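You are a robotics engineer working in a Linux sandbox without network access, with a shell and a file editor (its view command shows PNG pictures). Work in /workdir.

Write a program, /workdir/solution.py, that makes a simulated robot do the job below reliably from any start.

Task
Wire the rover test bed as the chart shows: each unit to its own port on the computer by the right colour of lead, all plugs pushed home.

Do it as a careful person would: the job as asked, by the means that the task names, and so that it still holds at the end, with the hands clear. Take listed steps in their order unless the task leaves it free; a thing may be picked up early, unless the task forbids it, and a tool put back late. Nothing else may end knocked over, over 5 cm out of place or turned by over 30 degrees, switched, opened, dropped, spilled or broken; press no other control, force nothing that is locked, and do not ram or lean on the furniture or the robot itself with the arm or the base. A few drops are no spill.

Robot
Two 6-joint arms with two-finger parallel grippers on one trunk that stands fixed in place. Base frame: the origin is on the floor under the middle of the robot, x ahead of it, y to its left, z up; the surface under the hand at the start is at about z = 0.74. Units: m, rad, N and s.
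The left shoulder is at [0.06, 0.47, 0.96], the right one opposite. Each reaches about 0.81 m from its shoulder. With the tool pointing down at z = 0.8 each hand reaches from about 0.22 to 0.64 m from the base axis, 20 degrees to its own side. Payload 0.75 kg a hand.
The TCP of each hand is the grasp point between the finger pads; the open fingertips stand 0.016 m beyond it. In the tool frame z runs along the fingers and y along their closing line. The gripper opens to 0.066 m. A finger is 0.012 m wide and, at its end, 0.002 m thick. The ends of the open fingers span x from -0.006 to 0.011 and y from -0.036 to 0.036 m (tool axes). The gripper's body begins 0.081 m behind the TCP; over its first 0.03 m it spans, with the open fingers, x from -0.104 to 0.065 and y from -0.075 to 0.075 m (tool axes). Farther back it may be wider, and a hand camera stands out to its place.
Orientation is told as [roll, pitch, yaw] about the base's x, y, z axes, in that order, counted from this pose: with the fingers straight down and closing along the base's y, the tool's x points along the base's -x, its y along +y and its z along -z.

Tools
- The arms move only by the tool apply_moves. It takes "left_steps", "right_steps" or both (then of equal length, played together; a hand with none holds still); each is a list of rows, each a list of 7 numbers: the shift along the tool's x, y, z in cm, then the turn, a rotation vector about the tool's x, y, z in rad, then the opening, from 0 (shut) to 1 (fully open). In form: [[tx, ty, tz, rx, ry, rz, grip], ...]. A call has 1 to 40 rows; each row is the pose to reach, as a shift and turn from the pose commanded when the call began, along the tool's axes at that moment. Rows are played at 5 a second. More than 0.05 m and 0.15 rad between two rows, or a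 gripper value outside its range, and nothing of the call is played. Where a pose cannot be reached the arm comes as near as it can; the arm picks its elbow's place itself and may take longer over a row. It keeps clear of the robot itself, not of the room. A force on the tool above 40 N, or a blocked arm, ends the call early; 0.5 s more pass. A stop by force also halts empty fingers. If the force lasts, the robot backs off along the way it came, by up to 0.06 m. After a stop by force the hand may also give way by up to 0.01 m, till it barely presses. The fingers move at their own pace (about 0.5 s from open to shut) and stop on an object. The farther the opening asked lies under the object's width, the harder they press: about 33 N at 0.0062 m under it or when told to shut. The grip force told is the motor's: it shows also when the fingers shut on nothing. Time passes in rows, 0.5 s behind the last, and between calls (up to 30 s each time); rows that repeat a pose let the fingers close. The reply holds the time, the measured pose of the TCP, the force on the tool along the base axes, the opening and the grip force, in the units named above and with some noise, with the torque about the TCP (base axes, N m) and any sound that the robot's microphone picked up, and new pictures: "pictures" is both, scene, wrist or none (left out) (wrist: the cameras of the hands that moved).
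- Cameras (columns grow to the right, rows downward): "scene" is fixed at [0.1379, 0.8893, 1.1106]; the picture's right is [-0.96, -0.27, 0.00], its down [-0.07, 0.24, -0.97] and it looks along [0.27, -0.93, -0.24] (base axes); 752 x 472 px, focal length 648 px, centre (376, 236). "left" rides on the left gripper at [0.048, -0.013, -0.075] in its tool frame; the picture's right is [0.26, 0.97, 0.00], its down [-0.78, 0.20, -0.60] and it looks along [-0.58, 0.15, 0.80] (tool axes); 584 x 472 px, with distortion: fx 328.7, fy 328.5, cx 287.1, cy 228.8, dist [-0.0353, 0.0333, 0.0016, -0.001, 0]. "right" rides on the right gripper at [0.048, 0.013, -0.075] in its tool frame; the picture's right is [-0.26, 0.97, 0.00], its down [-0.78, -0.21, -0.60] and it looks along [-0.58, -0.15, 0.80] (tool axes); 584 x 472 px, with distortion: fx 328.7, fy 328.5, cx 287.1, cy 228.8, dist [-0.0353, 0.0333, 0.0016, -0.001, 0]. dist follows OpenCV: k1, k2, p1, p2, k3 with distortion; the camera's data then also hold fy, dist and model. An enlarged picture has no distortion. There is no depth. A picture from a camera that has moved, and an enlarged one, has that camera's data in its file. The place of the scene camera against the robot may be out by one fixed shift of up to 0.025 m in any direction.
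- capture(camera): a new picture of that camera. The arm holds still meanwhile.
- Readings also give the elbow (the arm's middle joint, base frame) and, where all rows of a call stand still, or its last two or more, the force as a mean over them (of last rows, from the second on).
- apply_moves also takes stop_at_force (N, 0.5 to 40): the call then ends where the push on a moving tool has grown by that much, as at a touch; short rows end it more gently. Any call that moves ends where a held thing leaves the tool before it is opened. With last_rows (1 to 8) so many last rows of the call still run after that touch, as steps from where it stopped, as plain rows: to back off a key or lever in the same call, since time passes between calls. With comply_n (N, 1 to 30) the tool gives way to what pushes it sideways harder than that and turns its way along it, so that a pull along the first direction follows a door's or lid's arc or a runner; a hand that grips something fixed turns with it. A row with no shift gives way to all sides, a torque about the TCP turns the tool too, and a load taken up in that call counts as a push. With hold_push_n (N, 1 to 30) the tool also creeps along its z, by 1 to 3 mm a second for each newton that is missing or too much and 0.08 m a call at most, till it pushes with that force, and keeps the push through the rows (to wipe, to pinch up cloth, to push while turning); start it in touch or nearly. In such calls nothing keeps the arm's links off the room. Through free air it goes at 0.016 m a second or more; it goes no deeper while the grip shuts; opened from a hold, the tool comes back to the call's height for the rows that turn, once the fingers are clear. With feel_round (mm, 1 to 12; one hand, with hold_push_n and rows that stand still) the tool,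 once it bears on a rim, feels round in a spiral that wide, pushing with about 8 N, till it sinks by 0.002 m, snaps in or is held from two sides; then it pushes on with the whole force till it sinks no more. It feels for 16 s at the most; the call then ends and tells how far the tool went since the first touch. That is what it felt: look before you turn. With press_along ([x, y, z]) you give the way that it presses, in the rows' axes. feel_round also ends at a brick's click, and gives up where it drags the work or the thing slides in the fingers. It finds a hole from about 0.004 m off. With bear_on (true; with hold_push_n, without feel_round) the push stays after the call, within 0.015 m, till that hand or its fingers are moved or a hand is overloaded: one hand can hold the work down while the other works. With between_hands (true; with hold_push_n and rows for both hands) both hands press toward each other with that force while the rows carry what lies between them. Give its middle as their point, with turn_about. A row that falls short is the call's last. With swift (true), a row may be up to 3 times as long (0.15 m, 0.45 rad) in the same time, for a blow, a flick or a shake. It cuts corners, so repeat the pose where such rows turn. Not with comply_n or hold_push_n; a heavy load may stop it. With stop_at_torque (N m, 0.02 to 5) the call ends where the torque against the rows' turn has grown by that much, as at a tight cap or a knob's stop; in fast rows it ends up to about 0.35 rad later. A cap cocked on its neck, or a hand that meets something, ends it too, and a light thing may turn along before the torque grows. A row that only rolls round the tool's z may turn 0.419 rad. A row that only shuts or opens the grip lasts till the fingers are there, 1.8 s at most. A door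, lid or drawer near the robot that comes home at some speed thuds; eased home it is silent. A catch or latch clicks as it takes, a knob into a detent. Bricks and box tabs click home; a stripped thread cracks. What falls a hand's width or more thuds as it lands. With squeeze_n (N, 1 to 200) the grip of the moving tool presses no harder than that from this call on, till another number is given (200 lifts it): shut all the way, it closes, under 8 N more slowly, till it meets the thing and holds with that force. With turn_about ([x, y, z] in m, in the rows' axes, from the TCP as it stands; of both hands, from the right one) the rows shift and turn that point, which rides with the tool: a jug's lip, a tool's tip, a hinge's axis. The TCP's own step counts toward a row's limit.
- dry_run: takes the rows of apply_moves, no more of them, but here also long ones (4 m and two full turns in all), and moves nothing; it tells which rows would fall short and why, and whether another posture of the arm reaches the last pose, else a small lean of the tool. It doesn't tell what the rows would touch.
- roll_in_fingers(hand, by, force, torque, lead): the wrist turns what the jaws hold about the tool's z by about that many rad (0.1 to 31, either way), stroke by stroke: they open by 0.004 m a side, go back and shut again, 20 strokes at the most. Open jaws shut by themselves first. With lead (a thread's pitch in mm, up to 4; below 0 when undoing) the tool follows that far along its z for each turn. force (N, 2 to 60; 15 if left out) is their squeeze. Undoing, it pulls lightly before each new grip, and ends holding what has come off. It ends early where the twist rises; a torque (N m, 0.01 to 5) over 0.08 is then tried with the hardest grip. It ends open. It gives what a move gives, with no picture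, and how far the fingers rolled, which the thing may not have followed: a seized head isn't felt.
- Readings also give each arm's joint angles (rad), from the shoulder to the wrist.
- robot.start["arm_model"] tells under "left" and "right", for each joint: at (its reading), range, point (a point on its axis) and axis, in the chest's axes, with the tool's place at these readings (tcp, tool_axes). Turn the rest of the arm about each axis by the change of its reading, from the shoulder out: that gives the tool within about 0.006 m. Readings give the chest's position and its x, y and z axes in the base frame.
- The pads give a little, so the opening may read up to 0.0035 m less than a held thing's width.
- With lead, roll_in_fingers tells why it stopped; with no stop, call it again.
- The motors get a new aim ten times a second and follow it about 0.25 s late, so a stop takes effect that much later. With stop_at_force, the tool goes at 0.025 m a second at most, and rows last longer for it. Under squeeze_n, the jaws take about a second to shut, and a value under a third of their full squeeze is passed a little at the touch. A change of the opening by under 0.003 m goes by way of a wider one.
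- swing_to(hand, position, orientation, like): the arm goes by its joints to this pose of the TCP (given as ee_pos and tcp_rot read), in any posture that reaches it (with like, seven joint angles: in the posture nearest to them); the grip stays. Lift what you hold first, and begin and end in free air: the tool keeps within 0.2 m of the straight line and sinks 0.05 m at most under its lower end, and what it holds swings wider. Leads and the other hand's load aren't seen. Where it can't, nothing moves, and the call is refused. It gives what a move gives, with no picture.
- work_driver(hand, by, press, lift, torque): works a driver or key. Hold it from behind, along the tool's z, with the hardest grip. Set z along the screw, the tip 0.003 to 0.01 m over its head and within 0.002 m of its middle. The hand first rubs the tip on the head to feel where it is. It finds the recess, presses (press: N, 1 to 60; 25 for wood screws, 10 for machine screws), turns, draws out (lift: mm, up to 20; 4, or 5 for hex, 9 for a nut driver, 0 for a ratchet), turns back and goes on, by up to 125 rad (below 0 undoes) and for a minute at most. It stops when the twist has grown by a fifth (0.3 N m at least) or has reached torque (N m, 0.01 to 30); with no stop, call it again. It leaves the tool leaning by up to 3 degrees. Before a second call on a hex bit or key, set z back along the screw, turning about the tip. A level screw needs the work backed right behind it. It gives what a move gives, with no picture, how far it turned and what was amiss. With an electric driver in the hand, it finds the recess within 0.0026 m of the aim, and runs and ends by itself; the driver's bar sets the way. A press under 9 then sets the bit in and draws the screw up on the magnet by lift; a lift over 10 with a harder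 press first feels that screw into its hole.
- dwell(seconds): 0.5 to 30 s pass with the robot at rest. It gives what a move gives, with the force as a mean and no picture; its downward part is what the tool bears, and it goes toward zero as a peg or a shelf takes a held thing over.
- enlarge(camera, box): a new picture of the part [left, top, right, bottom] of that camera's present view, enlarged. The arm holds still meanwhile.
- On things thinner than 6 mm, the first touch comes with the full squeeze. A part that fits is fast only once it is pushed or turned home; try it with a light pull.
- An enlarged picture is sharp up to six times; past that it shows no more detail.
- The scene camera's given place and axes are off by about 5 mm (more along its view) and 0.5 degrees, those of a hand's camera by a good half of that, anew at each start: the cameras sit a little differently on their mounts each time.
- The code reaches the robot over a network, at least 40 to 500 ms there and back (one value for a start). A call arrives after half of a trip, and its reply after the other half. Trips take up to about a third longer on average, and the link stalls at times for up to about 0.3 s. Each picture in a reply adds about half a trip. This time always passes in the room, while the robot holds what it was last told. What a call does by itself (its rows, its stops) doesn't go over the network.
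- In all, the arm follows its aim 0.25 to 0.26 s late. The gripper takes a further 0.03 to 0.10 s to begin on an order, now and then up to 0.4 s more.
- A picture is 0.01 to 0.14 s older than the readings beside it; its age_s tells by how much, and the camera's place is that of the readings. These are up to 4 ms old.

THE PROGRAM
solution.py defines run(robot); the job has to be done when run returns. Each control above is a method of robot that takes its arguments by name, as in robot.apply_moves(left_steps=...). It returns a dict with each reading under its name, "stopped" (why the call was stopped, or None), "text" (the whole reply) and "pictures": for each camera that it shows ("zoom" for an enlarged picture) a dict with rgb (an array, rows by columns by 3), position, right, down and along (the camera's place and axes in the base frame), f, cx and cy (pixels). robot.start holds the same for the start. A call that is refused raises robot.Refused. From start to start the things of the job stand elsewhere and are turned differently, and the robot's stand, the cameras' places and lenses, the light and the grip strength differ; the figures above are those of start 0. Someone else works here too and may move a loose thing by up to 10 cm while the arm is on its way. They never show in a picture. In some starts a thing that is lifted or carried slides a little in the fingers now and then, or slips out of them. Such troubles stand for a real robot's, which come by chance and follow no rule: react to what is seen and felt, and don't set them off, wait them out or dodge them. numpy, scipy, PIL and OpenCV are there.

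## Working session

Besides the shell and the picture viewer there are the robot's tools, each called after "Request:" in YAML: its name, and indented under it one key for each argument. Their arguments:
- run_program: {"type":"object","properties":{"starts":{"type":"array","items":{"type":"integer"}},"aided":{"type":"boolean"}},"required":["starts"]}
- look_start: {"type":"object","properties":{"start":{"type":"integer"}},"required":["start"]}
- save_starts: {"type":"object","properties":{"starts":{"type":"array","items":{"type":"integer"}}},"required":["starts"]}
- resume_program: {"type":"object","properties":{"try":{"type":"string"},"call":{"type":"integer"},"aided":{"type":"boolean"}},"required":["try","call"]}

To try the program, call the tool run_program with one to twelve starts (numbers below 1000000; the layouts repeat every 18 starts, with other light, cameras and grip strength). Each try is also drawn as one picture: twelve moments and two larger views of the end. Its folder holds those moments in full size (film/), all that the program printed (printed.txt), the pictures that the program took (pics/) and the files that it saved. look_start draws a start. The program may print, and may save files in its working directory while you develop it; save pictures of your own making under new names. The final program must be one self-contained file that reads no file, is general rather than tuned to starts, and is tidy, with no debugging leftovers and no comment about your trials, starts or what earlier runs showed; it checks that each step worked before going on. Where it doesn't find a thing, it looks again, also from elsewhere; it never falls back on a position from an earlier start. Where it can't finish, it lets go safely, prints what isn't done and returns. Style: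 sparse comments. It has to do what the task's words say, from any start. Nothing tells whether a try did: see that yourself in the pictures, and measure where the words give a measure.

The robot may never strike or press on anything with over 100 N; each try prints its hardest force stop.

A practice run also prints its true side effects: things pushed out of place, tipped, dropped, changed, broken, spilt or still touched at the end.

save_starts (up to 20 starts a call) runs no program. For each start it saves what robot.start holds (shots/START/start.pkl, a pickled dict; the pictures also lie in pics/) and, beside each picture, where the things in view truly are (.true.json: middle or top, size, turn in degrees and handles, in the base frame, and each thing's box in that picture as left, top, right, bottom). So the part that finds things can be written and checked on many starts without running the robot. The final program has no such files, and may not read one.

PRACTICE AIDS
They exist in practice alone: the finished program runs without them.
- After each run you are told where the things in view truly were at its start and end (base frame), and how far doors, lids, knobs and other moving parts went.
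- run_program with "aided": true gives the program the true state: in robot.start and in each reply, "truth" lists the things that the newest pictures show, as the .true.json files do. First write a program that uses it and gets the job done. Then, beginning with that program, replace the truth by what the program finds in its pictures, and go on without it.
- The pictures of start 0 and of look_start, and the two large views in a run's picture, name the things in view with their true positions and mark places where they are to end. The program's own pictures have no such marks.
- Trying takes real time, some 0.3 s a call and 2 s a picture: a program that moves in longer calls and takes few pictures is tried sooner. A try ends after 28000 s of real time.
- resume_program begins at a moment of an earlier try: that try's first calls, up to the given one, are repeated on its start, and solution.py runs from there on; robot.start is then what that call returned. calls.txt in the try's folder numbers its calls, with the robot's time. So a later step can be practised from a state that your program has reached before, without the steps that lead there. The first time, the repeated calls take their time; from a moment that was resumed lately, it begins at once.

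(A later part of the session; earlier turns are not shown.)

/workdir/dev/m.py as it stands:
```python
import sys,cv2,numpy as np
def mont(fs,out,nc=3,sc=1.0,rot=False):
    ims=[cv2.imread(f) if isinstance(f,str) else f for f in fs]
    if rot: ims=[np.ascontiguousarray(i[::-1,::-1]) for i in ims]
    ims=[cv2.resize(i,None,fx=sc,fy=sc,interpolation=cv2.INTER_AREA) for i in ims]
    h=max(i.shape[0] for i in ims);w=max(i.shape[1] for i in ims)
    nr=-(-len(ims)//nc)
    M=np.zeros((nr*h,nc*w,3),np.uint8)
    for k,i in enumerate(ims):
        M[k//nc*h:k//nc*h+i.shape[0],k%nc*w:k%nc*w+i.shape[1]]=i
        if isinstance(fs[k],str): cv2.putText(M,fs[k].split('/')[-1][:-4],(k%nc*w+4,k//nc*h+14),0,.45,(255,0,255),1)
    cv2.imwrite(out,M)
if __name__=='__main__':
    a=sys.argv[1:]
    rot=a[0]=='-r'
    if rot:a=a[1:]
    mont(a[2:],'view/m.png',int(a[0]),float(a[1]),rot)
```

Request:
run_program:
  starts: [0,2,4,7]

```text
start 0: the program ran to its end; ended at 713 s after 449 calls; force stops 0; side effects: none; picture: runs/016_start0/film.png
truly, at the start (base frame, m): blue lead middle [0.254, -0.024, 0.746]; blue plug middle [0.343, 0.059, 0.747], turned -80.0 degrees; blue plug middle [0.367, -0.069, 0.747], turned -79.0 degrees; red lead middle [0.314, 0.267, 0.743]; red plug middle [0.426, 0.31, 0.747], turned -102.0 degrees; red plug middle [0.399, 0.183, 0.747], turned -102.0 degrees; green lead middle [0.324, -0.081, 0.743]; green plug middle [0.431, -0.028, 0.747], turned -97.0 degrees; green plug middle [0.416, -0.157, 0.747], turned -97.0 degrees; yellow lead middle [0.261, 0.072, 0.743]; yellow plug middle [0.358, 0.142, 0.747], turned -87.0 degrees; yellow plug middle [0.364, 0.012, 0.747], turned -87.0 degrees
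truly, at the end (base frame, m): blue lead middle [0.302, -0.071, 0.744]; blue plug middle [0.394, 0.018, 0.748], turned -65.0 degrees; blue plug middle [0.407, -0.097, 0.747], turned -72.0 degrees; red lead middle [0.397, 0.239, 0.768]; red plug middle [0.469, 0.375, 0.78], turned -90.0 degrees; red plug middle [0.47, 0.103, 0.781], turned -90.0 degrees; green lead middle [0.401, -0.081, 0.759]; green plug middle [0.47, 0.056, 0.78], turned -87.0 degrees; green plug middle [0.471, -0.215, 0.78], turned -90.0 degrees; yellow lead middle [0.372, -0.045, 0.76]; yellow plug middle [0.471, 0.011, 0.78], turned -90.0 degrees; yellow plug middle [0.471, -0.1, 0.78], turned -90.0 degrees
Trying again: the yellow plug is not seen well.
Trying again: the blue plug is not seen well.
Trying again: the blue plug is not where it was seen.
Trying again: the blue plug is not where it was seen.
Trying again: the blue plug is not where it was seen.
Trying again: the blue plug is not where it was seen.
Trying again: the blue plug is not where it was seen.
Trying again: the blue plug is not where it was seen.
Trying again: the blue plug is not where it was seen.
Trying again: the blue plug is not where it was seen.
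Trying again: the blue plug is not where it was seen.
Trying again: the blue plug is not where it was seen.
Trying again: the blue plug is not where it was seen.
Trying again: the blue plug is not where it was seen.
Trying again: the blue plug is not where it was seen.
Trying again: the blue plug is not where it was seen.
Trying again: the blue plug is not where it was seen.
Trying again: the blue plug is not where it was seen.
Trying again: the blue plug is not where it was seen.
Trying again: the blue plug is not where it was seen.
Trying again: the blue plug is not where it was seen.
Trying again: the blue plug is not where it was seen.
Trying again: the blue plug is not where it was seen.
Trying again: the blue plug is not where it was seen.
6 plugged 870 s real 74 cpu

start 2: the program ran to its end; ended at 459 s after 346 calls; force stops 0; side effects: none; picture: runs/016_start2/film.png
truly, at the start (base frame, m): blue lead middle [0.281, -0.103, 0.743]; blue plug middle [0.398, -0.073, 0.747], turned -108.0 degrees; blue plug middle [0.358, -0.197, 0.747], turned -108.0 degrees; red lead middle [0.341, 0.311, 0.743]; red plug middle [0.457, 0.343, 0.747], turned -108.0 degrees; red plug middle [0.417, 0.219, 0.747], turned -108.0 degrees; green lead middle [0.344, -0.332, 0.743]; green plug middle [0.461, -0.315, 0.747], turned -115.0 degrees; green plug middle [0.408, -0.433, 0.747], turned -115.0 degrees; yellow lead middle [0.275, 0.071, 0.743]; yellow plug middle [0.353, 0.162, 0.747], turned -73.0 degrees; yellow plug middle [0.39, 0.038, 0.747], turned -73.0 degrees; wiring chart middle [0.737, -0.012, 0.873], turned -84.0 degrees
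truly, at the end (base frame, m): blue lead middle [0.374, 0.11, 0.767]; blue plug middle [0.472, 0.161, 0.78], turned -92.0 degrees; blue plug middle [0.472, 0.049, 0.78], turned -90.0 degrees; red lead middle [0.398, 0.139, 0.767]; red plug middle [0.47, 0.275, 0.781], turned -90.0 degrees; red plug middle [0.471, 0.003, 0.78], turned -90.0 degrees; green lead middle [0.4, -0.178, 0.762]; green plug middle [0.47, -0.043, 0.78], turned -90.0 degrees; green plug middle [0.469, -0.314, 0.781], turned -92.0 degrees; yellow lead middle [0.381, -0.152, 0.77]; yellow plug middle [0.471, -0.2, 0.78], turned -89.0 degrees; yellow plug middle [0.47, -0.089, 0.78], turned -89.0 degrees
Trying again: the fingers did not close on the yellow plug alone.
Trying again: the yellow plug is not seen well.
8 plugged 738 s real 42 cpu

start 4: the program ran to its end; ended at 889 s after 516 calls; force stops 0; side effects: none; picture: runs/016_start4/film.png
truly, at the start (base frame, m): blue lead middle [0.381, 0.017, 0.743]; blue plug middle [0.487, 0.074, 0.747], turned -94.0 degrees; blue plug middle [0.478, -0.056, 0.747], turned -94.0 degrees; red lead middle [0.345, 0.218, 0.743]; red plug middle [0.432, 0.299, 0.747], turned -80.0 degrees; red plug middle [0.455, 0.171, 0.747], turned -80.0 degrees; green lead middle [0.284, -0.148, 0.743]; green plug middle [0.325, -0.036, 0.747], turned -53.0 degrees; green plug middle [0.403, -0.141, 0.747], turned -53.0 degrees; yellow lead middle [0.277, 0.157, 0.744]; yellow plug middle [0.377, 0.224, 0.747], turned -89.0 degrees; yellow plug middle [0.378, 0.094, 0.747], turned -89.0 degrees
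truly, at the end (base frame, m): blue lead middle [0.424, 0.186, 0.76]; blue plug middle [0.522, 0.259, 0.78], turned -88.0 degrees; blue plug middle [0.521, 0.148, 0.78], turned -88.0 degrees; red lead middle [0.446, 0.238, 0.767]; red plug middle [0.52, 0.374, 0.78], turned -88.0 degrees; red plug middle [0.521, 0.103, 0.78], turned -91.0 degrees; green lead middle [0.446, -0.079, 0.764]; green plug middle [0.52, 0.055, 0.78], turned -85.0 degrees; green plug middle [0.52, -0.214, 0.78], turned -94.0 degrees; yellow lead middle [0.424, 0.07, 0.762]; yellow plug middle [0.407, 0.029, 0.751], turned -144.0 degrees; yellow plug middle [0.521, 0.011, 0.78], turned -91.0 degrees
Trying again: the yellow plug is not seen well.
Trying again: the fingers did not close on the yellow plug alone.
Trying again: the fingers did not close on the yellow plug alone.
Trying again: the fingers did not close on the yellow plug alone.
Trying again: the yellow plug is not where it was seen.
Trying again: the yellow plug is not where it was seen.
Trying again: the yellow plug is not where it was seen.
Trying again: the yellow plug is not where it was seen.
Trying again: the yellow plug is not where it was seen.
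Trying again: the yellow plug is not where it was seen.
Trying again: the yellow plug is not where it was seen.
Trying again: the yellow plug is not where it was seen.
Trying again: the yellow plug is not where it was seen.
Trying again: the yellow plug is not where it was seen.
Trying again: the yellow plug is not where it was seen.
Trying again: the yellow plug is not where it was seen.
Trying again: the yellow plug is not where it was seen.
Trying again: the yellow plug is not where it was seen.
7 plugged 1189 s real 79 cpu

start 7: the program ran to its end; ended at 565 s after 327 calls; force stops 0; side effects: none; picture: runs/016_start7/film.png
truly, at the start (base frame, m): blue lead middle [0.3, -0.064, 0.744]; blue plug middle [0.338, 0.06, 0.747], turned -48.0 degrees; blue plug middle [0.424, -0.069, 0.747], turned -57.0 degrees; red lead middle [0.364, 0.335, 0.743]; red plug middle [0.408, 0.446, 0.747], turned -54.0 degrees; red plug middle [0.483, 0.34, 0.747], turned -54.0 degrees; green lead middle [0.286, -0.067, 0.743]; green plug middle [0.399, -0.023, 0.747], turned -96.0 degrees; green plug middle [0.372, -0.148, 0.747], turned -101.0 degrees; yellow lead middle [0.346, 0.265, 0.744]; yellow plug middle [0.464, 0.279, 0.747], turned -117.0 degrees; yellow plug middle [0.408, 0.162, 0.747], turned -117.0 degrees
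truly, at the end (base frame, m): blue lead middle [0.439, 0.203, 0.762]; blue plug middle [0.522, 0.15, 0.78], turned -91.0 degrees; blue plug middle [0.521, 0.259, 0.78], turned -87.0 degrees; red lead middle [0.447, 0.239, 0.768]; red plug middle [0.52, 0.375, 0.78], turned -90.0 degrees; red plug middle [0.521, 0.103, 0.78], turned -91.0 degrees; green lead middle [0.451, -0.079, 0.759]; green plug middle [0.52, 0.057, 0.78], turned -89.0 degrees; green plug middle [0.52, -0.214, 0.78], turned -91.0 degrees; yellow lead middle [0.434, -0.056, 0.768]; yellow plug middle [0.521, -0.1, 0.78], turned -90.0 degrees; yellow plug middle [0.52, 0.011, 0.78], turned -90.0 degrees
8 plugged 789 s real 39 cpu
```

```bash
cd /workdir; cat > dev/pu.py <<'E'
import sys,re,glob
for f in sorted(glob.glob(f'runs/{sys.argv[1]}*/log.txt')):
    print(f);cur='';out=''
    for l in open(f):
        w=l.split()
        if not w: continue
        v=[[float(x) for x in m.split()] for m in re.findall(r'\[([-\d. e+]+)\]',l)]
        if w[0]=='plan': cur=f'{w[1][0]}{w[3]}{w[4][0]}{w[6][:2]}'
        if w[0]=='settled': out=f'{cur:9} set({v[1][1]},{v[1][2]})'
        if w[0]=='again': out+=f' ag({v[0][0]},{v[0][1]},{v[0][2]})'
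        if w[0]=='push': out+=f' {float(w[1]):g}:{v[0][0]},{v[0][1]},{v[0][2]}'+(f' SNAP {v[1]}' if 'snap' in l else '');pushing=1
        elif out and ':' in out: print(out);out=''
        if w[0]=='STOP':print(l[:200])
E
python3 dev/pu.py 016
```

```text
runs/016_start0/log.txt
g-23l33   set(-0.3,0.0) ag(-3.0,-0.5,0.3) 0:-6.9,0.1,-0.6 1.5:-5.3,-0.2,-0.6 4:-4.1,0.1,-0.7 7:-2.6,0.1,-0.6 10:1.5,0.7,-0.8 SNAP [-14.9, 5.4, -0.6]
g-295r33  set(-0.1,-0.4) ag(-3.1,-0.1,-0.6) 0:-6.5,-0.3,-1.3 1.5:-4.8,-0.6,-1.1 4:-3.7,-0.8,-1.2 7:-2.3,-1.4,-1.3 10:0.4,-1.8,-1.2 13:3.1,-2.1,-1.2 SNAP [-19.5, -3.6, 1.8]
y-180r33  set(-0.2,0.1) ag(-1.8,-0.4,0.0) 0:-7.2,-0.9,-0.9 1.5:-5.3,-0.9,-0.8 4:-3.7,-1.4,-1.2 7:-1.8,-1.9,-1.1 10:2.3,-2.0,-1.1 SNAP [-17.3, -5.9, 1.5]
y-69l33   set(0.1,-1.1) ag(-1.8,0.2,-1.1) 0:-7.1,0.4,1.2 1.5:-5.2,0.5,-0.1 4:-4.0,0.5,0.1 7:-2.1,0.5,-0.1 10:1.9,0.8,-0.1 SNAP [-15.6, 6.3, -0.1]
r295l42   set(-0.2,-0.4) ag(-3.2,-0.2,-0.3) 0:-6.7,0.2,-0.3 1.5:-5.0,0.3,-0.1 4:-3.3,0.5,-0.1 7:-2.1,0.4,-0.3 10:0.6,0.3,-0.3 SNAP [-13.5, 0.0, 1.1]
r23l39    set(0.2,-0.4) ag(-2.1,0.0,-0.2) 0:-6.3,0.4,-0.4 1.5:-4.7,0.4,-0.1 4:-2.8,0.5,-0.2 7:-1.3,0.5,-0.5 10:2.2,0.4,-0.3 SNAP [-13.3, 4.2, 0.4]
runs/016_start2/log.txt
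b180l33   set(0.4,0.0) ag(-2.0,0.2,0.2) 0:-10.3,-1.1,0.4 1.5:-10.3,-1.5,-0.1 4:-10.1,-2.1,-0.4 7:-9.9,-2.4,-0.3
b180l33   set(-0.2,-0.7) ag(-3.1,-0.2,-0.8) 0:-10.0,-1.3,-0.4 1.5:-10.3,-1.7,-1.1 4:-10.2,-1.6,-0.7 7:-10.0,-2.2,-0.9
b180l33   set(0.1,-0.0) ag(-3.2,0.2,1.0) 0:-9.7,0.7,1.7 1.5:-7.8,0.5,0.2 4:-6.0,0.6,0.2 7:-2.9,0.4,-0.0 10:-0.4,0.0,-0.1 13:2.3,-0.0,-0.3 SNAP [-16.9, 2.1, -6.0]
b69l33    set(0.7,-3.1) ag(-4.1,0.9,-3.1) 0:-10.5,0.2,0.5 1.5:-7.7,0.9,-0.1 4:-4.2,0.5,-0.2 7:-2.5,0.1,-0.5 10:-1.1,-0.0,-0.6 13:2.6,0.1,-0.7 SNAP [-18.9, 5.3, -0.5]
g-23r33   set(0.2,0.4) ag(-3.3,0.4,0.2) 0:-7.5,0.9,0.2 1.5:-7.2,1.1,0.1 4:-5.5,0.8,0.1 7:-3.7,0.4,0.1 10:-1.3,0.5,0.0 13:1.4,0.8,-0.2 SNAP [-22.2, -9.5, 1.6]
g-295r42  set(-0.3,-0.2) ag(-2.6,-0.1,-0.2) 0:-6.0,0.1,0.1 1.5:-4.5,0.2,-0.1 4:-3.1,0.3,0.0 7:-0.9,-0.1,-0.2 10:2.0,-0.1,-0.1 SNAP [-13.3, -2.5, 0.7]
y-69r33   set(0.8,-1.5) ag(-3.0,0.9,-1.4) 0:-7.3,-1.0,-0.3 1.5:-6.0,-0.4,-0.5 4:-4.6,-0.5,-0.6 7:-3.0,-0.2,-0.7 10:0.9,-0.1,-0.5 SNAP [-13.7, -4.9, 0.3]
y-180r33  set(0.3,-0.4) ag(-3.3,0.6,-0.4) 0:-7.4,0.0,-0.3 1.5:-6.1,0.2,-0.3 4:-4.0,0.3,-0.5 7:-3.0,0.4,-0.3 10:-0.0,0.2,-0.7 13:1.8,0.2,-0.5 SNAP [-20.2, -6.2, 0.6]
r23l42    set(0.5,0.2) ag(-2.4,0.5,0.3) 0:-7.3,-0.2,-0.5 1.5:-4.6,0.3,-0.9 4:-2.3,0.0,-1.1 7:-1.4,-0.1,-1.0 10:1.4,-0.4,-1.2 13:3.9,-0.7,-1.2 SNAP [-15.2, 0.0, -7.5]
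r295l30   set(0.1,1.0) ag(-1.7,-0.7,0.8) 0:-6.9,0.2,-0.0 1.5:-4.9,-0.2,-0.2 4:-3.0,0.1,-0.3 7:-1.5,-0.2,-0.4 10:2.1,-0.0,-0.6 SNAP [-15.9, 0.8, 1.4]
runs/016_start4/log.txt
b180l30   set(-0.1,0.5) ag(-2.6,-0.1,0.5) 0:-10.1,-0.3,-1.1 1.5:-8.3,-0.0,-1.0 4:-5.4,0.1,-1.0 7:-3.6,0.3,-1.0 10:0.2,0.1,-1.1 SNAP [-13.1, 1.4, -1.7]
b69l30    set(-0.2,-0.1) ag(-1.3,0.1,0.0) 0:-10.6,-0.2,-0.6 1.5:-8.6,0.0,-1.1 4:-6.4,0.4,-1.0 7:-4.1,0.4,-1.2 10:-0.3,0.5,-1.5 SNAP [-15.4, 3.6, 0.6]
g-23l33   set(-0.4,-0.4) ag(-2.9,-0.4,-0.7) 0:-6.6,-0.3,-0.3 1.5:-5.7,-0.2,-0.2 4:-3.8,0.3,-0.5 7:-2.4,0.3,-0.6 10:0.7,0.8,-0.1 SNAP [-12.7, 3.0, -7.3]
g-295r33  set(0.2,0.0) ag(-3.7,0.8,0.1) 0:-6.0,1.0,0.2 1.5:-5.5,1.1,-0.4 4:-4.0,0.4,-0.3 7:-2.4,0.3,-0.5 10:-0.9,0.0,-0.5 13:2.0,-0.0,-0.7 SNAP [-14.2, -1.2, -0.6]
r295l45   set(-0.2,0.2) ag(-2.0,-0.9,-0.0) 0:-7.6,-0.9,-0.2 1.5:-6.1,-0.3,-0.5 4:-4.2,-0.3,-0.7 7:-2.8,-0.1,-0.8 10:-1.9,0.0,-0.7 13:1.3,-0.3,-0.5 SNAP [-15.4, -1.0, -2.0]
r23l24    set(0.4,-0.5) ag(-3.0,0.7,-0.5) 0:-7.3,-0.5,0.9 1.5:-5.9,0.3,-0.1 4:-3.8,0.5,-0.1 7:-2.7,0.6,-0.2 10:1.5,0.3,-0.4 SNAP [-20.3, 6.8, 0.2]
y-69l33   set(0.3,-2.4) ag(-3.0,0.5,-2.3) 0:-7.8,0.3,1.0 1.5:-6.1,0.4,-0.1 4:-3.9,0.5,-0.1 7:-2.1,0.3,-0.1 10:-0.7,0.6,-0.4 13:2.0,0.5,-0.5 SNAP [-20.5, 7.2, -1.3]
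runs/016_start7/log.txt
g-23l33   set(0.2,-0.9) ag(-1.8,0.3,-0.7) 0:-7.2,0.8,-0.5 1.5:-6.2,0.6,-0.4 4:-4.1,0.4,-0.6 7:-3.0,0.5,-0.8 10:-2.3,0.8,-1.1 13:1.9,1.4,-1.0 SNAP [-16.3, 4.0, -1.1]
g-295r33  set(-0.1,-0.3) ag(-1.9,-0.2,-0.3) 0:-6.3,0.7,-1.0 1.5:-6.0,0.4,-0.9 4:-3.3,-0.8,-1.1 7:-0.3,-1.1,-1.0 10:2.2,-1.5,-0.8 SNAP [-18.4, -6.0, 2.8]
b69l33    set(-0.4,0.1) ag(-2.2,-0.2,-0.0) 0:-10.8,-1.4,-1.3 1.5:-10.5,-1.5,-1.2 4:-10.4,-1.9,-0.8 7:-10.1,-1.7,-0.7
b69l33    set(0.3,-0.1) ag(-1.3,0.2,0.1) 0:-8.9,1.1,-0.6 1.5:-7.3,0.4,-0.7 4:-6.4,0.8,-0.3 7:-3.1,1.1,-0.6 10:-1.8,1.0,-0.8 13:1.8,1.3,-0.9 SNAP [-16.7, 2.9, -1.7]
b180l33   set(0.5,-0.0) ag(-3.2,0.0,-0.0) 0:-10.1,0.3,0.4 1.5:-8.2,0.4,-0.3 4:-6.9,0.3,-0.1 7:-4.5,0.5,-0.3 10:-2.2,0.4,-0.3 13:0.8,0.4,-0.4 SNAP [-15.7, 1.1, -1.6]
y-69l30   set(-1.3,0.7) ag(-2.5,-1.9,0.4) 0:-7.3,0.1,-0.9 1.5:-6.2,-0.0,-0.7 4:-4.7,0.2,-0.8 7:-2.8,0.0,-1.1 10:0.4,0.4,-1.0 SNAP [-18.3, 9.3, -0.7]
y-180r33  set(-0.5,-0.3) ag(-0.8,-0.2,0.1) 0:-7.4,-1.0,-0.4 1.5:-5.2,-1.1,-0.5 4:-4.0,-1.3,-0.7 7:-2.9,-1.6,-0.5 10:1.6,-2.2,-0.6 SNAP [-17.9, -6.4, 0.6]
r23l42    set(-0.5,0.2) ag(-2.2,-0.5,-0.1) 0:-6.4,0.4,-1.1 1.5:-3.9,0.2,-1.1 4:-1.9,0.2,-1.2 7:1.3,0.7,-1.2 10:3.2,0.5,-1.1 SNAP [-15.0, 3.6, -3.4]
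r295l45   set(0.0,-0.4) ag(-3.4,-0.1,-0.4) 0:-6.2,-0.3,-0.7 1.5:-3.3,0.1,-0.7 4:-1.6,-0.1,-0.8 7:1.5,0.0,-0.7 SNAP [-14.1, 0.7, 3.9]
```

```bash
cd /workdir; cat > dev/lg.sh <<'E'
grep -v -e "  bed .* $" -e " push " -e settled -e again -e " held " -e "fingers [lr]" -e "first [lr]" runs/$1/log.txt | sed 's/np.float64//g; s/  */ /g' | cut -c1-${2:-170}
E
sh dev/lg.sh 016_start0 | head -62; sh dev/lg.sh 016_start2 | sed -n 25,100p
```

```text
 survey 33.80 r(-45,227,-12) r(-72,97,-15) b(-130,-19,16) b(-108,-144,16) y(-112,59,-3) y(-106,-67,6) g(-55,-235,-1) g(-40,-110,-9) []
 order {'red': 7.8, 'blue': 6.0, 'yellow': 12.8, 'green': 7.0} g-110>-23:6.0 g-235>-295:6.0 b-19>69:7.5 r227>295:6.0
 plan green RADIO -23 left 0.00 33.00 [ -40.3 -109.9 7.1 -0.1 -0.1 -9.2] None
 hover [-0.4 0.3 0.4 -0.3 0.7 1.9]
#12 near [1.0, 0.99, 0.55, 0.63] 104 [ 1.2 0.4 -0.9 0.5 -0.3 0.4] [ -39.4 -109.3 6.6 0.1 0.3 -6.9]
 grip [ 0.1 -0.2 -0.1] 16.00 [-1.5 2.7 1.7]
 survey 67.50 r(-45,227,-12) r(-72,98,-14) b(-130,-19,17) b(-111,-148,13) y(-112,58,-3) y(-111,-75,1) g(-58,-240,-18) []
 order {'red': 4.7, 'blue': 3.0, 'yellow': 2.1, 'green': 7.7} g-240>-295:0.0 y-75>-180:6.0 y-75>-69:7.5 b-19>69:7.5
 plan green RADIO -295 right 0.00 33.00 [ -58.1 -240. 6.7 3.6 -1.3 -17.7] None
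 hover [ 1.2 1.5 1.3 -2.5 1.7 -4.1]
#22 near [1.0, 1.0, 1.0, 0.76] 101 [ 1.5 -1.4 -1.7 -1.3 0.3 -0.2] [ -55.7 -240.8 6.4 0.1 1.4 -21.9]
 grip [-1. 1.4 -0.6] 16.00 [-4.2 -4.2 1.9]
 survey 100.30 r(-47,228,-12) r(-74,99,-15) b(-132,-16,16) b(-69,-175,6) y(-109,-63,6) y(-115,59,-5) []
 order {'red': 3.8, 'blue': 2.9, 'yellow': 3.0} y-63>-180:6.0 r228>295:6.0 r99>23:6.0 b-16>69:7.5
 plan yellow MOTOR -180 right 0.00 33.00 [-109.1 -63.4 7. 0.2 -0.4 6. ] None
 hover [ 2.8 -3.8 0.2 0.6 0.7 -3.4]
 parting 6 [4.0, 4.0, 0.6, 0.0, 0.0]
#32 near [0.33, 0.23, 0.23, 0.63] 58 [-3.5 -7. 4.4 90.8 -0.9 -2. ] [-109. -74. 11.5 91.5 1.4 -0.2]
 grip [ 0.6 -2.1 -5.5] 16.00 [ 0.9 -0.5 0.3]
#33 caught [0 0 0]
 survey 141.80 r(-47,228,-12) r(-74,100,-14) b(-133,-15,28) b(-68,-175,8) y(-116,68,48) []
 order {'red': 4.7, 'blue': 2.8, 'yellow': 3.0} y68>-69:0.0 b-15>69:7.5 r228>295:6.0 r100>23:6.0
 plan yellow DRIVE -69 left 0.00 33.00 [-115.6 68.2 7.1 0.9 0.6 48.1] None
 hover [-0.6 -3.3 -0.2 -0.1 0.2 -0.8]
 parting -12 [2.0, 0.0, 0.0, 0.0, 0.0]
#43 near [0.26, 0.24, 0.21, 0.25] 31 [-1.2 4.2 0.3 -0.8 3.7 2.8] [-117.4 67.5 7.2 -1.5 3.8 50.1]
 TROUBLE the yellow plug is not seen well
 survey 164.70 r(-45,227,-12) r(-72,98,-14) b(-130,-19,31) b(-69,-174,9) y(-139,80,63) []
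 order {'red': 3.1, 'blue': 3.2, 'yellow': 3.0} y80>-69:0.0 r227>295:6.0 r98>23:6.0 b-19>69:7.5
 plan yellow DRIVE -69 left 0.00 33.00 [-138.7 80. 6.4 -4.8 -2.7 62.8] None
 hover [1. 2.6 0.5 6.3 0.3 3.6]
 parting 6 [0.0, 0.0, 0.0, 0.0, 0.0]
#47 near [1.0, 1.0, 0.64, 0.76] 118 [ 1.5 0.4 -0.5 -1.4 -0.5 -0.4] [-140.4 83.6 6.2 -0.4 -0. 66. ]
 grip [-0.6 0.4 -0.8] 16.00 [ 2.2 -3.6 0.1]
#48 caught [0 0 0]
 survey 210.40 r(-45,227,-12) r(-72,98,-14) b(-87,-42,36) b(-66,-175,21) []
 order {'red': 0.0, 'blue': 1.2} r227>295:6.0 r98>23:6.0 b-42>69:7.5 b-42>180:9.4
 plan red BATTERY 295 left 0.39 42.00 [-45. 227.1 7. 0.7 -0.6 -12.2] None
 hover [-1.2 -0.1 1. -1.1 1.3 0.1]
#58 near [1.0, 1.0, 0.59, 0.73] 98 [ 2.6 0.4 -1. 0.4 -1.1 0.1] [-43.6 227.1 6.8 -0. -0.3 -12. ]
 grip [ 0.2 -0. 0. ] 16.00 [-5.4 0.9 4.9]
 survey 249.00 r(-72,98,-26) b(-88,-42,40) b(-67,-175,17) []
 order {'red': 0.0, 'blue': 1.0} r98>23:0.0 b-42>69:7.5 b-42>180:9.4 b-175>69:10.0
 plan red POWER 23 left 0.31 39.00 [-71.5 97.6 6.9 -1.2 0.1 -26. ] None
 hover [-0.6 1. 0.6 1.5 1.1 0.4]
#68 near [1.0, 1.0, 0.62, 0.62] 99 [ 1.9 0.1 -0.7 -0.2 -1.5 -0.2] [-69.8 98. 6.7 -0.1 -0.6 -25.8]
 grip [ 0.4 -1.1 0.5] 16.00 [ 0.4 -1. 0.1]
 survey 286.80 b(-88,-42,39) b(-67,-174,18) []
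 order {'blue': 0.0} b-42>69:7.5 b-42>180:9.4 b-174>69:10.0 b-174>180:11.5
 plan blue CAMERA 69 left 0.00 33.00 [-87.7 -42.1 7. -0. -0.3 38.5] None
 hover [ 1.9 0.1 -0.8 0.5 1.8 -2.1]
 parting 6 [4.0, 4.0, 2.6, 0.0, 0.0]
#78 near [0.26, 0.37, 0.34, 0.27] 38 [-3.2 -8.8 1. -3.2 0.8 -5.6] [-83.5 -49.7 7.3 -3.6 1.2 30.8]
 TROUBLE the blue plug is not seen well
 survey 308.90 b(-66,-174,21) b(-109,-54,163) []
 order {'blue': 0.0} b-54>180:9.4 b-54>69:7.5 b-174>180:11.5 b-174>69:10.0
 plan blue CAMERA 180 left 1.60 6.00 [-108.7 -54.4 6.9 4. 0.2 162.7] [-86. 0. 7. 0. 0. 0.]
#81 no bed
 TROUBLE the blue plug is not where it was seen
 survey 326.90 b(-66,-174,21) b(-109,-55,165) []
 order {'blue': 0.0} b-55>69:7.5 b-55>180:9.4 b-174>69:10.0 b-174>180:11.5
 plan blue CAMERA 69 left 1.07 6.00 [-109. -54.9 6.9 3.8 0.8 164.9] [-86. 0. 7. 0. 0. 0.]
 plan green RADIO -295 right 0.39 42.00 [ -86. -279.5 6.6 7.7 -5.2 -46.8] None
 hover [-2.7 -2.1 2.3 -8.4 2. -5. ]
#56 near [1.0, 0.59, 1.0, 0.73] 102 [ 4.2 -0.3 -1.5 -0. -1.2 0.1] [ -87.3 -282.6 6.9 0.2 -0.7 -51.8]
 grip [ 0.4 1. -0.2] 15.80 [0.5 1.8 3.2]
 survey 218.50 r(-53,233,-18) r(-14,359,-16) y(-120,193,30) y(-81,64,24) []
 order {'red': 5.7, 'yellow': 0.0} y64>-69:7.5 y64>-180:9.3 y193>-69:10.0 y193>-180:11.5
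 plan yellow DRIVE -69 right 0.00 33.00 [-81.1 64.1 7.2 -0.2 0.8 24.4] None
 hover [-0.3 -2.1 -0.8 0. -1.5 -7.9]
 parting 0 [4.0, 4.0, 4.0, 0.0, 0.0]
#66 near [1.0, 0.64, 1.0, 0.65] 128 [1.9 0.2 0. 0.3 0.2 0.1] [-78.8 62.7 6.4 0.4 -0.4 16.7]
 grip [ 0.6 0.4 -0.2] 15.80 [-3.3 -6.6 1.2]
#67 caught [0 0 0]
 survey 260.20 r(-53,234,-18) r(-14,360,-15) y(-123,192,63) []
 order {'red': 3.0, 'yellow': 0.0} y192>-180:0.0 r234>23:6.7 r360>295:6.7 r234>295:8.1
 plan yellow MOTOR -180 left 1.94 18.00 [-123.1 191.9 7.1 0.1 1.7 62.6] [-86. 0. 7. 0. 0. 0.]
 hover [ 1.9 -1.8 -0.3 -0.2 0.1 -5.2]
 parting 12 [4.0, 2.2, 0.0, 0.0, 0.0]
#77 near [0.28, 0.27, 0.26, 0.5] 56 [ -4.7 -5.9 2. 90.8 23.3 -18.7] [-118.1 185.6 8.8 68.4 65.6 24. ]
 grip [0.4 0.3 0. ] 0.00 [-4.3 3.3 0.3]
 TROUBLE the fingers did not close on the yellow plug alone
 survey 289.80 r(-54,234,-18) r(-14,360,-16) y(-125,187,65) []
 order {'red': 3.0, 'yellow': 0.0} y187>-180:0.0 r234>23:6.7 r360>295:6.8 r234>295:8.1
 plan yellow MOTOR -180 left 1.92 18.00 [-125.3 187.5 7. 0.1 1.9 65.1] [-86. 0. 7. 0. 0. 0.]
 hover [ 2.5 -1.6 -0.5 -0. -0.5 -3.4]
 parting -12 [4.0, 4.0, 0.0, 0.0, 0.0]
#81 near [0.3, 0.31, 0.27, 0.4] 48 [-0.7 0.2 -7.7 87.6 1.8 -0. ] [-123.5 188.5 -1.3 77.7 49.5 47.7]
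 TROUBLE the yellow plug is not seen well
 survey 313.00 r(-54,234,-17) r(-7,359,-14) y(-152,195,76) []
 order {'red': 1.7, 'yellow': 0.0} y195>-180:0.0 r234>23:6.6 r359>295:6.8 r234>295:8.1
 plan yellow MOTOR -180 left 1.98 18.00 [-152.4 195.1 6.4 -4.4 -5.9 75.9] [-86. 0. 7. 0. 0. 0.]
#84 no bed
 hover [2.9 3.2 0.2 9.2 1.6 3.8]
 parting -6 [4.0, 4.0, 4.0, 4.0, 0.0]
#85 near [1.0, 1.0, 0.7, 0.56] 124 [ 0.9 0.4 -0.7 -2.4 0.8 -0.4] [-155.1 199.6 5.7 -0.4 0.7 79.5]
 grip [-1. 0.5 -0.7] 16.00 [ 0.9 -1.2 0.9]
#86 caught [0 0 0]
 survey 342.10 r(-54,234,-18) r(-8,359,-14) y(-87,3,4) []
 order {'red': 0.2, 'yellow': 0.0} y3>-180:0.0 r234>23:6.6 r359>295:6.8 r234>295:8.1
 plan yellow MOTOR -180 right 0.00 33.00 [-87. 3. 7.1 -0.1 -0.3 3.8] None
 hover [ 0.3 -0.1 -0.4 0.7 -0. -2.7]
#90 near [1.0, 0.95, 1.0, 0.77] 109 [ 1.7 0.5 -0.6 -0.2 0.3 0. ] [-85. 3.5 6.1 0.3 -0.1 1.2]
 grip [0.5 0.4 0.4] 15.80 [-3.3 -4.8 2.4]
 survey 375.80 r(-53,232,-19) r(-13,358,-16) []
 order {'red': 0.0} r232>23:6.6 r358>295:6.7 r232>295:8.2 r358>23:11.5
 plan red POWER 23 left 0.38 42.00 [-52.9 232.4 7. -0.7 -0.3 -18.8] None
 hover [-1.6 1.7 0.7 0.5 0.6 1.3]
#100 near [1.0, 1.0, 1.0, 0.74] 97 [ 2.5 0.1 -1.5 0.2 -0.5 -0.2] [-51.6 233.9 6.2 -0.1 -0.3 -17.6]
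 grip [ 0.3 -1.1 -0.2] 16.00 [-3. 2.7 2. ]
 EXTRA red [((0.43800235551971567), array([-58.6, 268.5, 7.1, 1.4, 0.2, 43.7]))]
 survey 414.30 r(-59,268,44) []
 order {'red': 0.0} r268>295:0.0
 plan red BATTERY 295 left 0.02 30.00 [-58.6 268.5 7.1 1.4 0.2 43.7] None
 hover [ 0.7 -0.6 -0.3 -0.5 1. -1.8]
#110 near [1.0, 1.0, 0.88, 0.74] 104 [ 1. -0.2 -0.3 -1. -0.8 -0.4] [-56.8 269.1 6.5 -0.2 -0.1 41.5]
 grip [-0.6 0. -0.4] 16.00 [ 3. -2.5 -0.3]
 survey 454.20 []
#120 inspect POWER left 70 0.90 [-0.3 0. -0. 0.6 -0.2 -0.6]
#122 inspect RADIO right 32 0.42 [-1.5 -0.1 -0.2 0. -7. 1.4]
#124 inspect CAMERA left 65 0.87 [-0.6 0. -0. -0.1 -0.8 -0.5]
#126 inspect DRIVE right 48 0.63 [-1.7 -0.1 -0.2 0.1 -5.3 1.4]
#128 inspect CAMERA left 74 0.97 [-0.7 0.1 -0. -0.3 -1.6 -1.7]
#130 inspect MOTOR right 73 0.97 [-1. -0.1 -0. 0.4 -0.5 1.5]
#132 inspect BATTERY left 65 0.84 [-0.5 -0.1 -0.6 -1.6 3.5 -0.8]
#134 inspect RADIO right 60 0.79 [-2. 0.1 0.1 0.9 3. -2.2]
```

```bash
cd /workdir; python3 dev/m.py 4 0.68 runs/016_start0/dbg/{031,032,033,042,043,077,078,081}.jpg runs/016_start2/dbg/{076,077,122,126}.jpg
```

```text
(no output)
```

View /workdir/view/m.png

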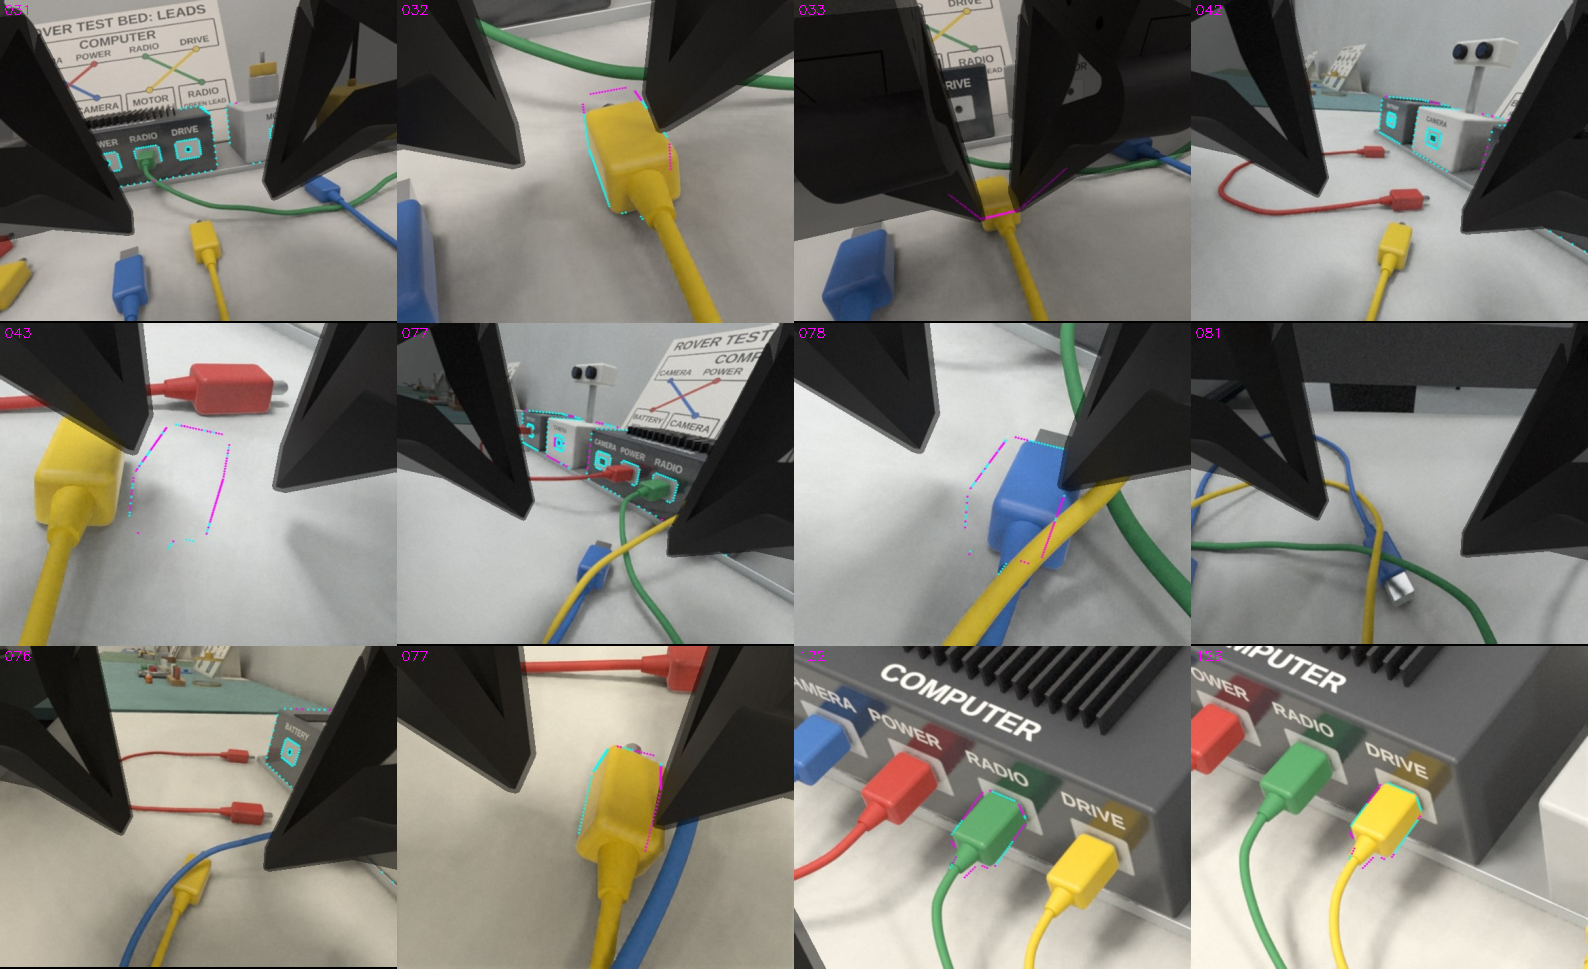

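```bash
cd /workdir; sh dev/lg.sh 016_start4 130 | grep -v -e order -e hover| sed -n 1,62p; grep inspect runs/016_start7/log.txt; grep -e "^#12[1-6]" runs/016_start2/log.txt
```

```text
 survey 39.40 r(-89,222,10) r(-66,92,7) b(-45,-135,-1) b(-37,-10,-11) y(-144,143,-0) y(-144,14,1) g(-121,-212,38) g(-200,-106,41) 
 plan blue CAMERA 180 left 0.05 30.00 [-36.5 -10.1 7. -4.5 0.8 -11.2] None
#12 near [1.0, 1.0, 0.71, 0.73] 110 [ 0.6 0.3 -0.3 0.5 0.3 0.5] [-34.5 -6.5 5.9 -0.1 1.2 -3.9]
 grip [ 1.3 -1.1 0.5] 16.00 [-3.1 2.5 2.4]
 survey 84.90 r(-89,222,9) r(-66,92,6) b(-69,-97,-50) y(-144,143,0) y(-133,42,8) g(-124,-216,38) g(-202,-110,43) []
 plan blue CAMERA 69 left 0.01 30.00 [-68.5 -96.6 6.9 -2.5 -0. -49.8] None
#22 near [1.0, 1.0, 0.63, 0.75] 108 [ 2. -0.1 0.4 -0.9 -1.1 0. ] [-66.1 -98. 6.7 0.2 0.4 -49.8]
 grip [-0.2 -0.2 0.1] 15.80 [-0.5 0.7 0. ]
 survey 132.70 r(-89,222,9) r(-66,92,7) y(-161,170,12) y(-133,43,10) g(-123,-216,38) g(-201,-111,42) []
 plan green RADIO -23 right 1.14 18.00 [-201.3 -111. 6.9 9.5 4.5 41.3] [-151. -90. 7. 0. 0. 0.]
#32 near [1.0, 0.74, 1.0, 0.67] 114 [ 1.3 0.2 -0.6 0.7 1.6 0.2] [-197.2 -106.3 5.6 -0.6 1.6 36.6]
 grip [ 0.7 1.2 -0.3] 15.80 [-3. -4.2 1.6]
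 survey 162.10 r(-87,222,9) r(-64,92,8) y(-160,170,14) y(-131,41,8) g(-119,-210,17) g(-151,-88,3) []
 plan green RADIO -23 left 0.00 33.00 [-150.5 -88.4 7. -0. 0.5 3.1] None
#36 near [1.0, 1.0, 0.69, 0.65] 109 [ 1.4 -0.2 -0.6 -1. -0.5 -0.2] [-149.1 -87.4 6.5 -0. 0.5 4.8]
 grip [ 0.8 0.1 -1. ] 15.80 [ 0.6 -0.3 0.8]
 survey 206.90 r(-88,222,9) r(-66,91,4) y(-161,171,14) y(-133,43,10) g(-116,-220,-40) []
 plan green RADIO -295 right 0.00 33.00 [-116.1 -220.1 7.1 -0.8 0.3 -40. ] None
#46 near [0.99, 0.67, 0.99, 0.6] 106 [ 0.9 0.3 -0.7 0.4 0.2 0.3] [-115.5 -220.2 6.5 0. 0.6 -38.4]
 grip [-0.7 0.3 -0.6] 15.80 [0. 2.7 4.5]
 survey 251.10 r(-87,221,8) r(-65,92,7) y(-160,171,15) y(-132,43,11) []
 plan red BATTERY 295 left 0.72 45.00 [-87.3 221.4 6.9 -1.1 -0.2 8.4] None
#56 near [1.0, 1.0, 1.0, 0.72] 100 [ 1.8 0.3 -1.2 -0.5 -0.8 -0.5] [-87.2 222.4 6. 0. -0.3 9.8]
 grip [ 0.3 0.7 -0.9] 15.80 [-2.2 0.1 1.6]
 survey 298.80 r(-65,91,-19) y(-160,171,7) y(-133,43,10) []
 plan red POWER 23 left 0.31 24.00 [-64.9 90.5 7. -0.9 -0.3 -18.7] None
 parting 0 [4.0, 4.0, 4.0, 4.0, 4.0]
#66 near [1.0, 1.0, 0.95, 0.6] 131 [ 1.1 0.1 -0.8 -0.8 -1.3 -0.4] [-63.7 90. 5.5 -0.3 -0.1 -18.3]
 grip [-0.2 -0.8 -0.6] 15.80 [ 2.5 -0.8 1. ]
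#67 caught [0 0 0]
 survey 351.10 y(-73,111,-12) y(-133,43,11) []
 plan yellow DRIVE -69 left 0.00 33.00 [-132.8 42.8 6.8 -0.7 -0.3 11.5] None
 parting -6 [4.0, 3.5, 4.0, 0.0, 0.0]
#77 near [1.0, 1.0, 1.0, 0.62] 125 [ 0.9 -0.7 -0.4 -2.1 -0.9 -0.5] [-130.8 43. 6. 0. 0.2 11.2]
 grip [ 0.4 -0.8 0.1] 16.00 [-2.6 3.7 1.2]
#78 caught [0 0 0]
 survey 404.80 y(-73,111,-12) []
 plan yellow MOTOR -180 left 1.84 18.00 [-73.5 111.2 6.7 -5.5 1.3 -11.9] [-116. -30. 7. 0. 0. 0.]
 parting 0 [4.0, 4.0, 4.0, 4.0, 4.0]
#88 near [0.3, 0.26, 0.25, 0.34] 37 [ 5. 6.6 -1.1 -4.7 13.4 4.8] [-66.8 117.4 4.8 -2.8 14.8 -6.3]
 TROUBLE the yellow plug is not seen well
 survey 428.50 y(-67,125,10) []
 plan yellow MOTOR -180 left 1.86 18.00 [-67.2 124.7 6.8 -6.4 0.1 10. ] [-116. -30. 7. 0. 0. 0.]
 parting 6 [4.0, 4.0, 4.0, 4.0, 4.0]
#92 near [1.0, 0.58, 0.67, 0.7] 131 [ 0.6 3.6 0.2 -5.5 1.8 6.9] [-66.4 130.2 5.7 -4.7 2.4 19.8]
 grip [ 0.4 0.5 -0.9] 16.00 [ 2.7 -2.5 -0.4]
#93 caught [0 0 0]
 survey 463.30 y(-111,-34,-61) []
 plan yellow MOTOR -180 left 1.24 18.00 [-111.2 -34.2 7.3 0.4 0.5 -61. ] [-116. -60. 7. 0. 0. 0.]
 plan yellow MOTOR -180 left 1.09 18.00 [-110.9 -38.9 7.2 2.1 1.3 -37.4] [-116. -30. 7. 0. 0. 0.]
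#98 near [1.0, 0.84, 0.56, 0.53] 107 [ 0.1 -0.5 -1.7 -0.2 20.1 1.3] [-110.6 -39.5 5.1 7.8 21. -40.9]
 grip [ 0.6 -1.2 -0.3] 15.80 [ 2. -3.2 1. ]
 survey 500.20 y(-107,-44,-38) []
 plan yellow MOTOR -180 left 1.26 18.00 [-107.5 -43.8 6.9 -4.3 2.1 -37.6] [-151. -60. 7. 0. 0. 0.]
#102 near [0.56, 0.56, 1.0, 0.6] 108 [-0.9 1.1 0.1 14.1 16.6 3.1] [-106.4 -40.1 7.1 17.6 10.4 -35.4]
 grip [-1.7 0.3 -1.7] 15.80 [ 3.3 -3. -0.3]
 survey 533.90 y(-170,-71,-69) []
 plan yellow MOTOR -180 left 1.16 18.00 [-170. -71. 6.8 0.8 -1.6 -68.7] [-151. -120. 7. 0. 0. 0.]
#106 near [1.0, 0.71, 1.0, 0.46] 117 [ 0.7 1. -0.7 21.8 -3.7 3. ] [-167.8 -68.5 7.9 24.1 -15.5 -63.4]
 grip [ 0.5 -0.8 0.4] 16.20 [-1.6 1.7 2.9]
 survey 564.10 y(-113,-48,-43) []
 plan yellow MOTOR -180 left 1.23 18.00 [-113.2 -48.4 6.3 -0.6 3.3 -42.7] [-151. -60. 7. 0. 0. 0.]
#109   inspect POWER left 74 0.99 [-0.5  0.1  0.  -0.7  0.2 -1.6]
#111   inspect RADIO left 73 1.00 [-0.8 -0.1 -0.1 -0.5  1.2 -0.6]
#113   inspect CAMERA left 65 0.83 [-1.   0.1 -0.  -0.7 -2.4 -2.3]
#115   inspect DRIVE left 67 0.85 [-1.3  0.  -0.   0.3 -0.1 -0.9]
#117   inspect CAMERA left 74 0.97 [-2.4  0.  -0.1 -1.2  4.9  2. ]
#119   inspect MOTOR right 50 0.67 [-1.3 -0.1 -0.   0.4 -1.4  1.9]
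#121   inspect BATTERY left 76 1.00 [-1.4 -0.   0.   0.6  1.4 -0.1]
#123   inspect RADIO right 62 0.83 [-1.2  0.   0.   1.6  2.1 -0.4]
#121   bed right 2 108 0.85 [1.8 1.1 1.5] [ 0.1  0.1 -0.2] 
#122   inspect RADIO right 32 0.42 [-1.5 -0.1 -0.2  0.  -7.   1.4]
#123   bed left 1 148 1.00 [ 0.1 -0.2 -0. ] [ 0. -0. -0.] 
#124   inspect CAMERA left 65 0.87 [-0.6  0.  -0.  -0.1 -0.8 -0.5]
#125   bed right 1 129 0.96 [0.5 0.1 1. ] [-0.  0.  0.] 
#126   inspect DRIVE right 48 0.63 [-1.7 -0.1 -0.2  0.1 -5.3  1.4]
```

```bash
cd /workdir; sh dev/lg.sh 016_start4 130 | grep -v -e order -e hover| sed -n 63,84p; python3 dev/m.py 4 0.68 runs/016_start4/dbg/{064,085,087,094,100,104,108,110}.jpg runs/016_start2/dbg/{121,125}.jpg runs/016_start7/dbg/{116,117}.jpg
```

```text
#110 near [0.8, 0.78, 1.0, 0.37] 113 [-0.8 1.8 0.1 50.1 -4.1 4.3] [-114.9 -57.3 8.5 47.3 -23.2 -44.3]
 grip [ 0.2 0.9 -0.9] 20.30 [ 4. -5.9 -0.6]
 TROUBLE the fingers did not close on the yellow plug alone
 survey 592.10 y(-113,-51,-39) []
 plan yellow MOTOR -180 left 1.22 18.00 [-112.9 -50.7 6.3 1.2 5.6 -38.6] [-151. -60. 7. 0. 0. 0.]
#114 near [0.5, 0.54, 0.51, 0.5] 61 [ 5. 1.7 -7. -35.9 -2.1 0.7] [-110. -61.2 0.8 -36.2 16.3 -46.2]
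 grip [0.6 0.3 0.5] 19.20 [-3.5 3.8 2.4]
 TROUBLE the fingers did not close on the yellow plug alone
 survey 616.90 y(-111,-50,-39) []
 plan yellow MOTOR -180 left 1.23 18.00 [-111.1 -49.7 6.4 1. 5. -39.4] [-151. -60. 7. 0. 0. 0.]
#118 near [0.6, 0.71, 0.61, 0.62] 75 [-10.9 0.3 9.3 -39.3 7.4 4.9] [-119. -49.5 17.6 -35.3 26.9 -41.5]
 grip [ 0. 0.2 -0.4] 2.90 [-1.6 3.6 3.1]
 TROUBLE the fingers did not close on the yellow plug alone
 survey 640.40 y(-119,-57,-56) []
 plan yellow MOTOR -180 left 1.20 18.00 [-119.1 -57.2 6.3 -2.9 -1.8 -56. ] [-151. -60. 7. 0. 0. 0.]
 TROUBLE the yellow plug is not where it was seen
 survey 657.30 y(-120,-58,-59) []
 plan yellow MOTOR -180 left 1.20 18.00 [-119.8 -58.3 6.4 -3.2 -1.8 -58.9] [-151. -60. 7. 0. 0. 0.]
 TROUBLE the yellow plug is not where it was seen
 survey 674.90 y(-119,-57,-57) []
 plan yellow MOTOR -180 left 1.20 18.00 [-119.2 -56.9 6.3 -2.8 -2.1 -57. ] [-151. -60. 7. 0. 0. 0.]
 TROUBLE the yellow plug is not where it was seen
```

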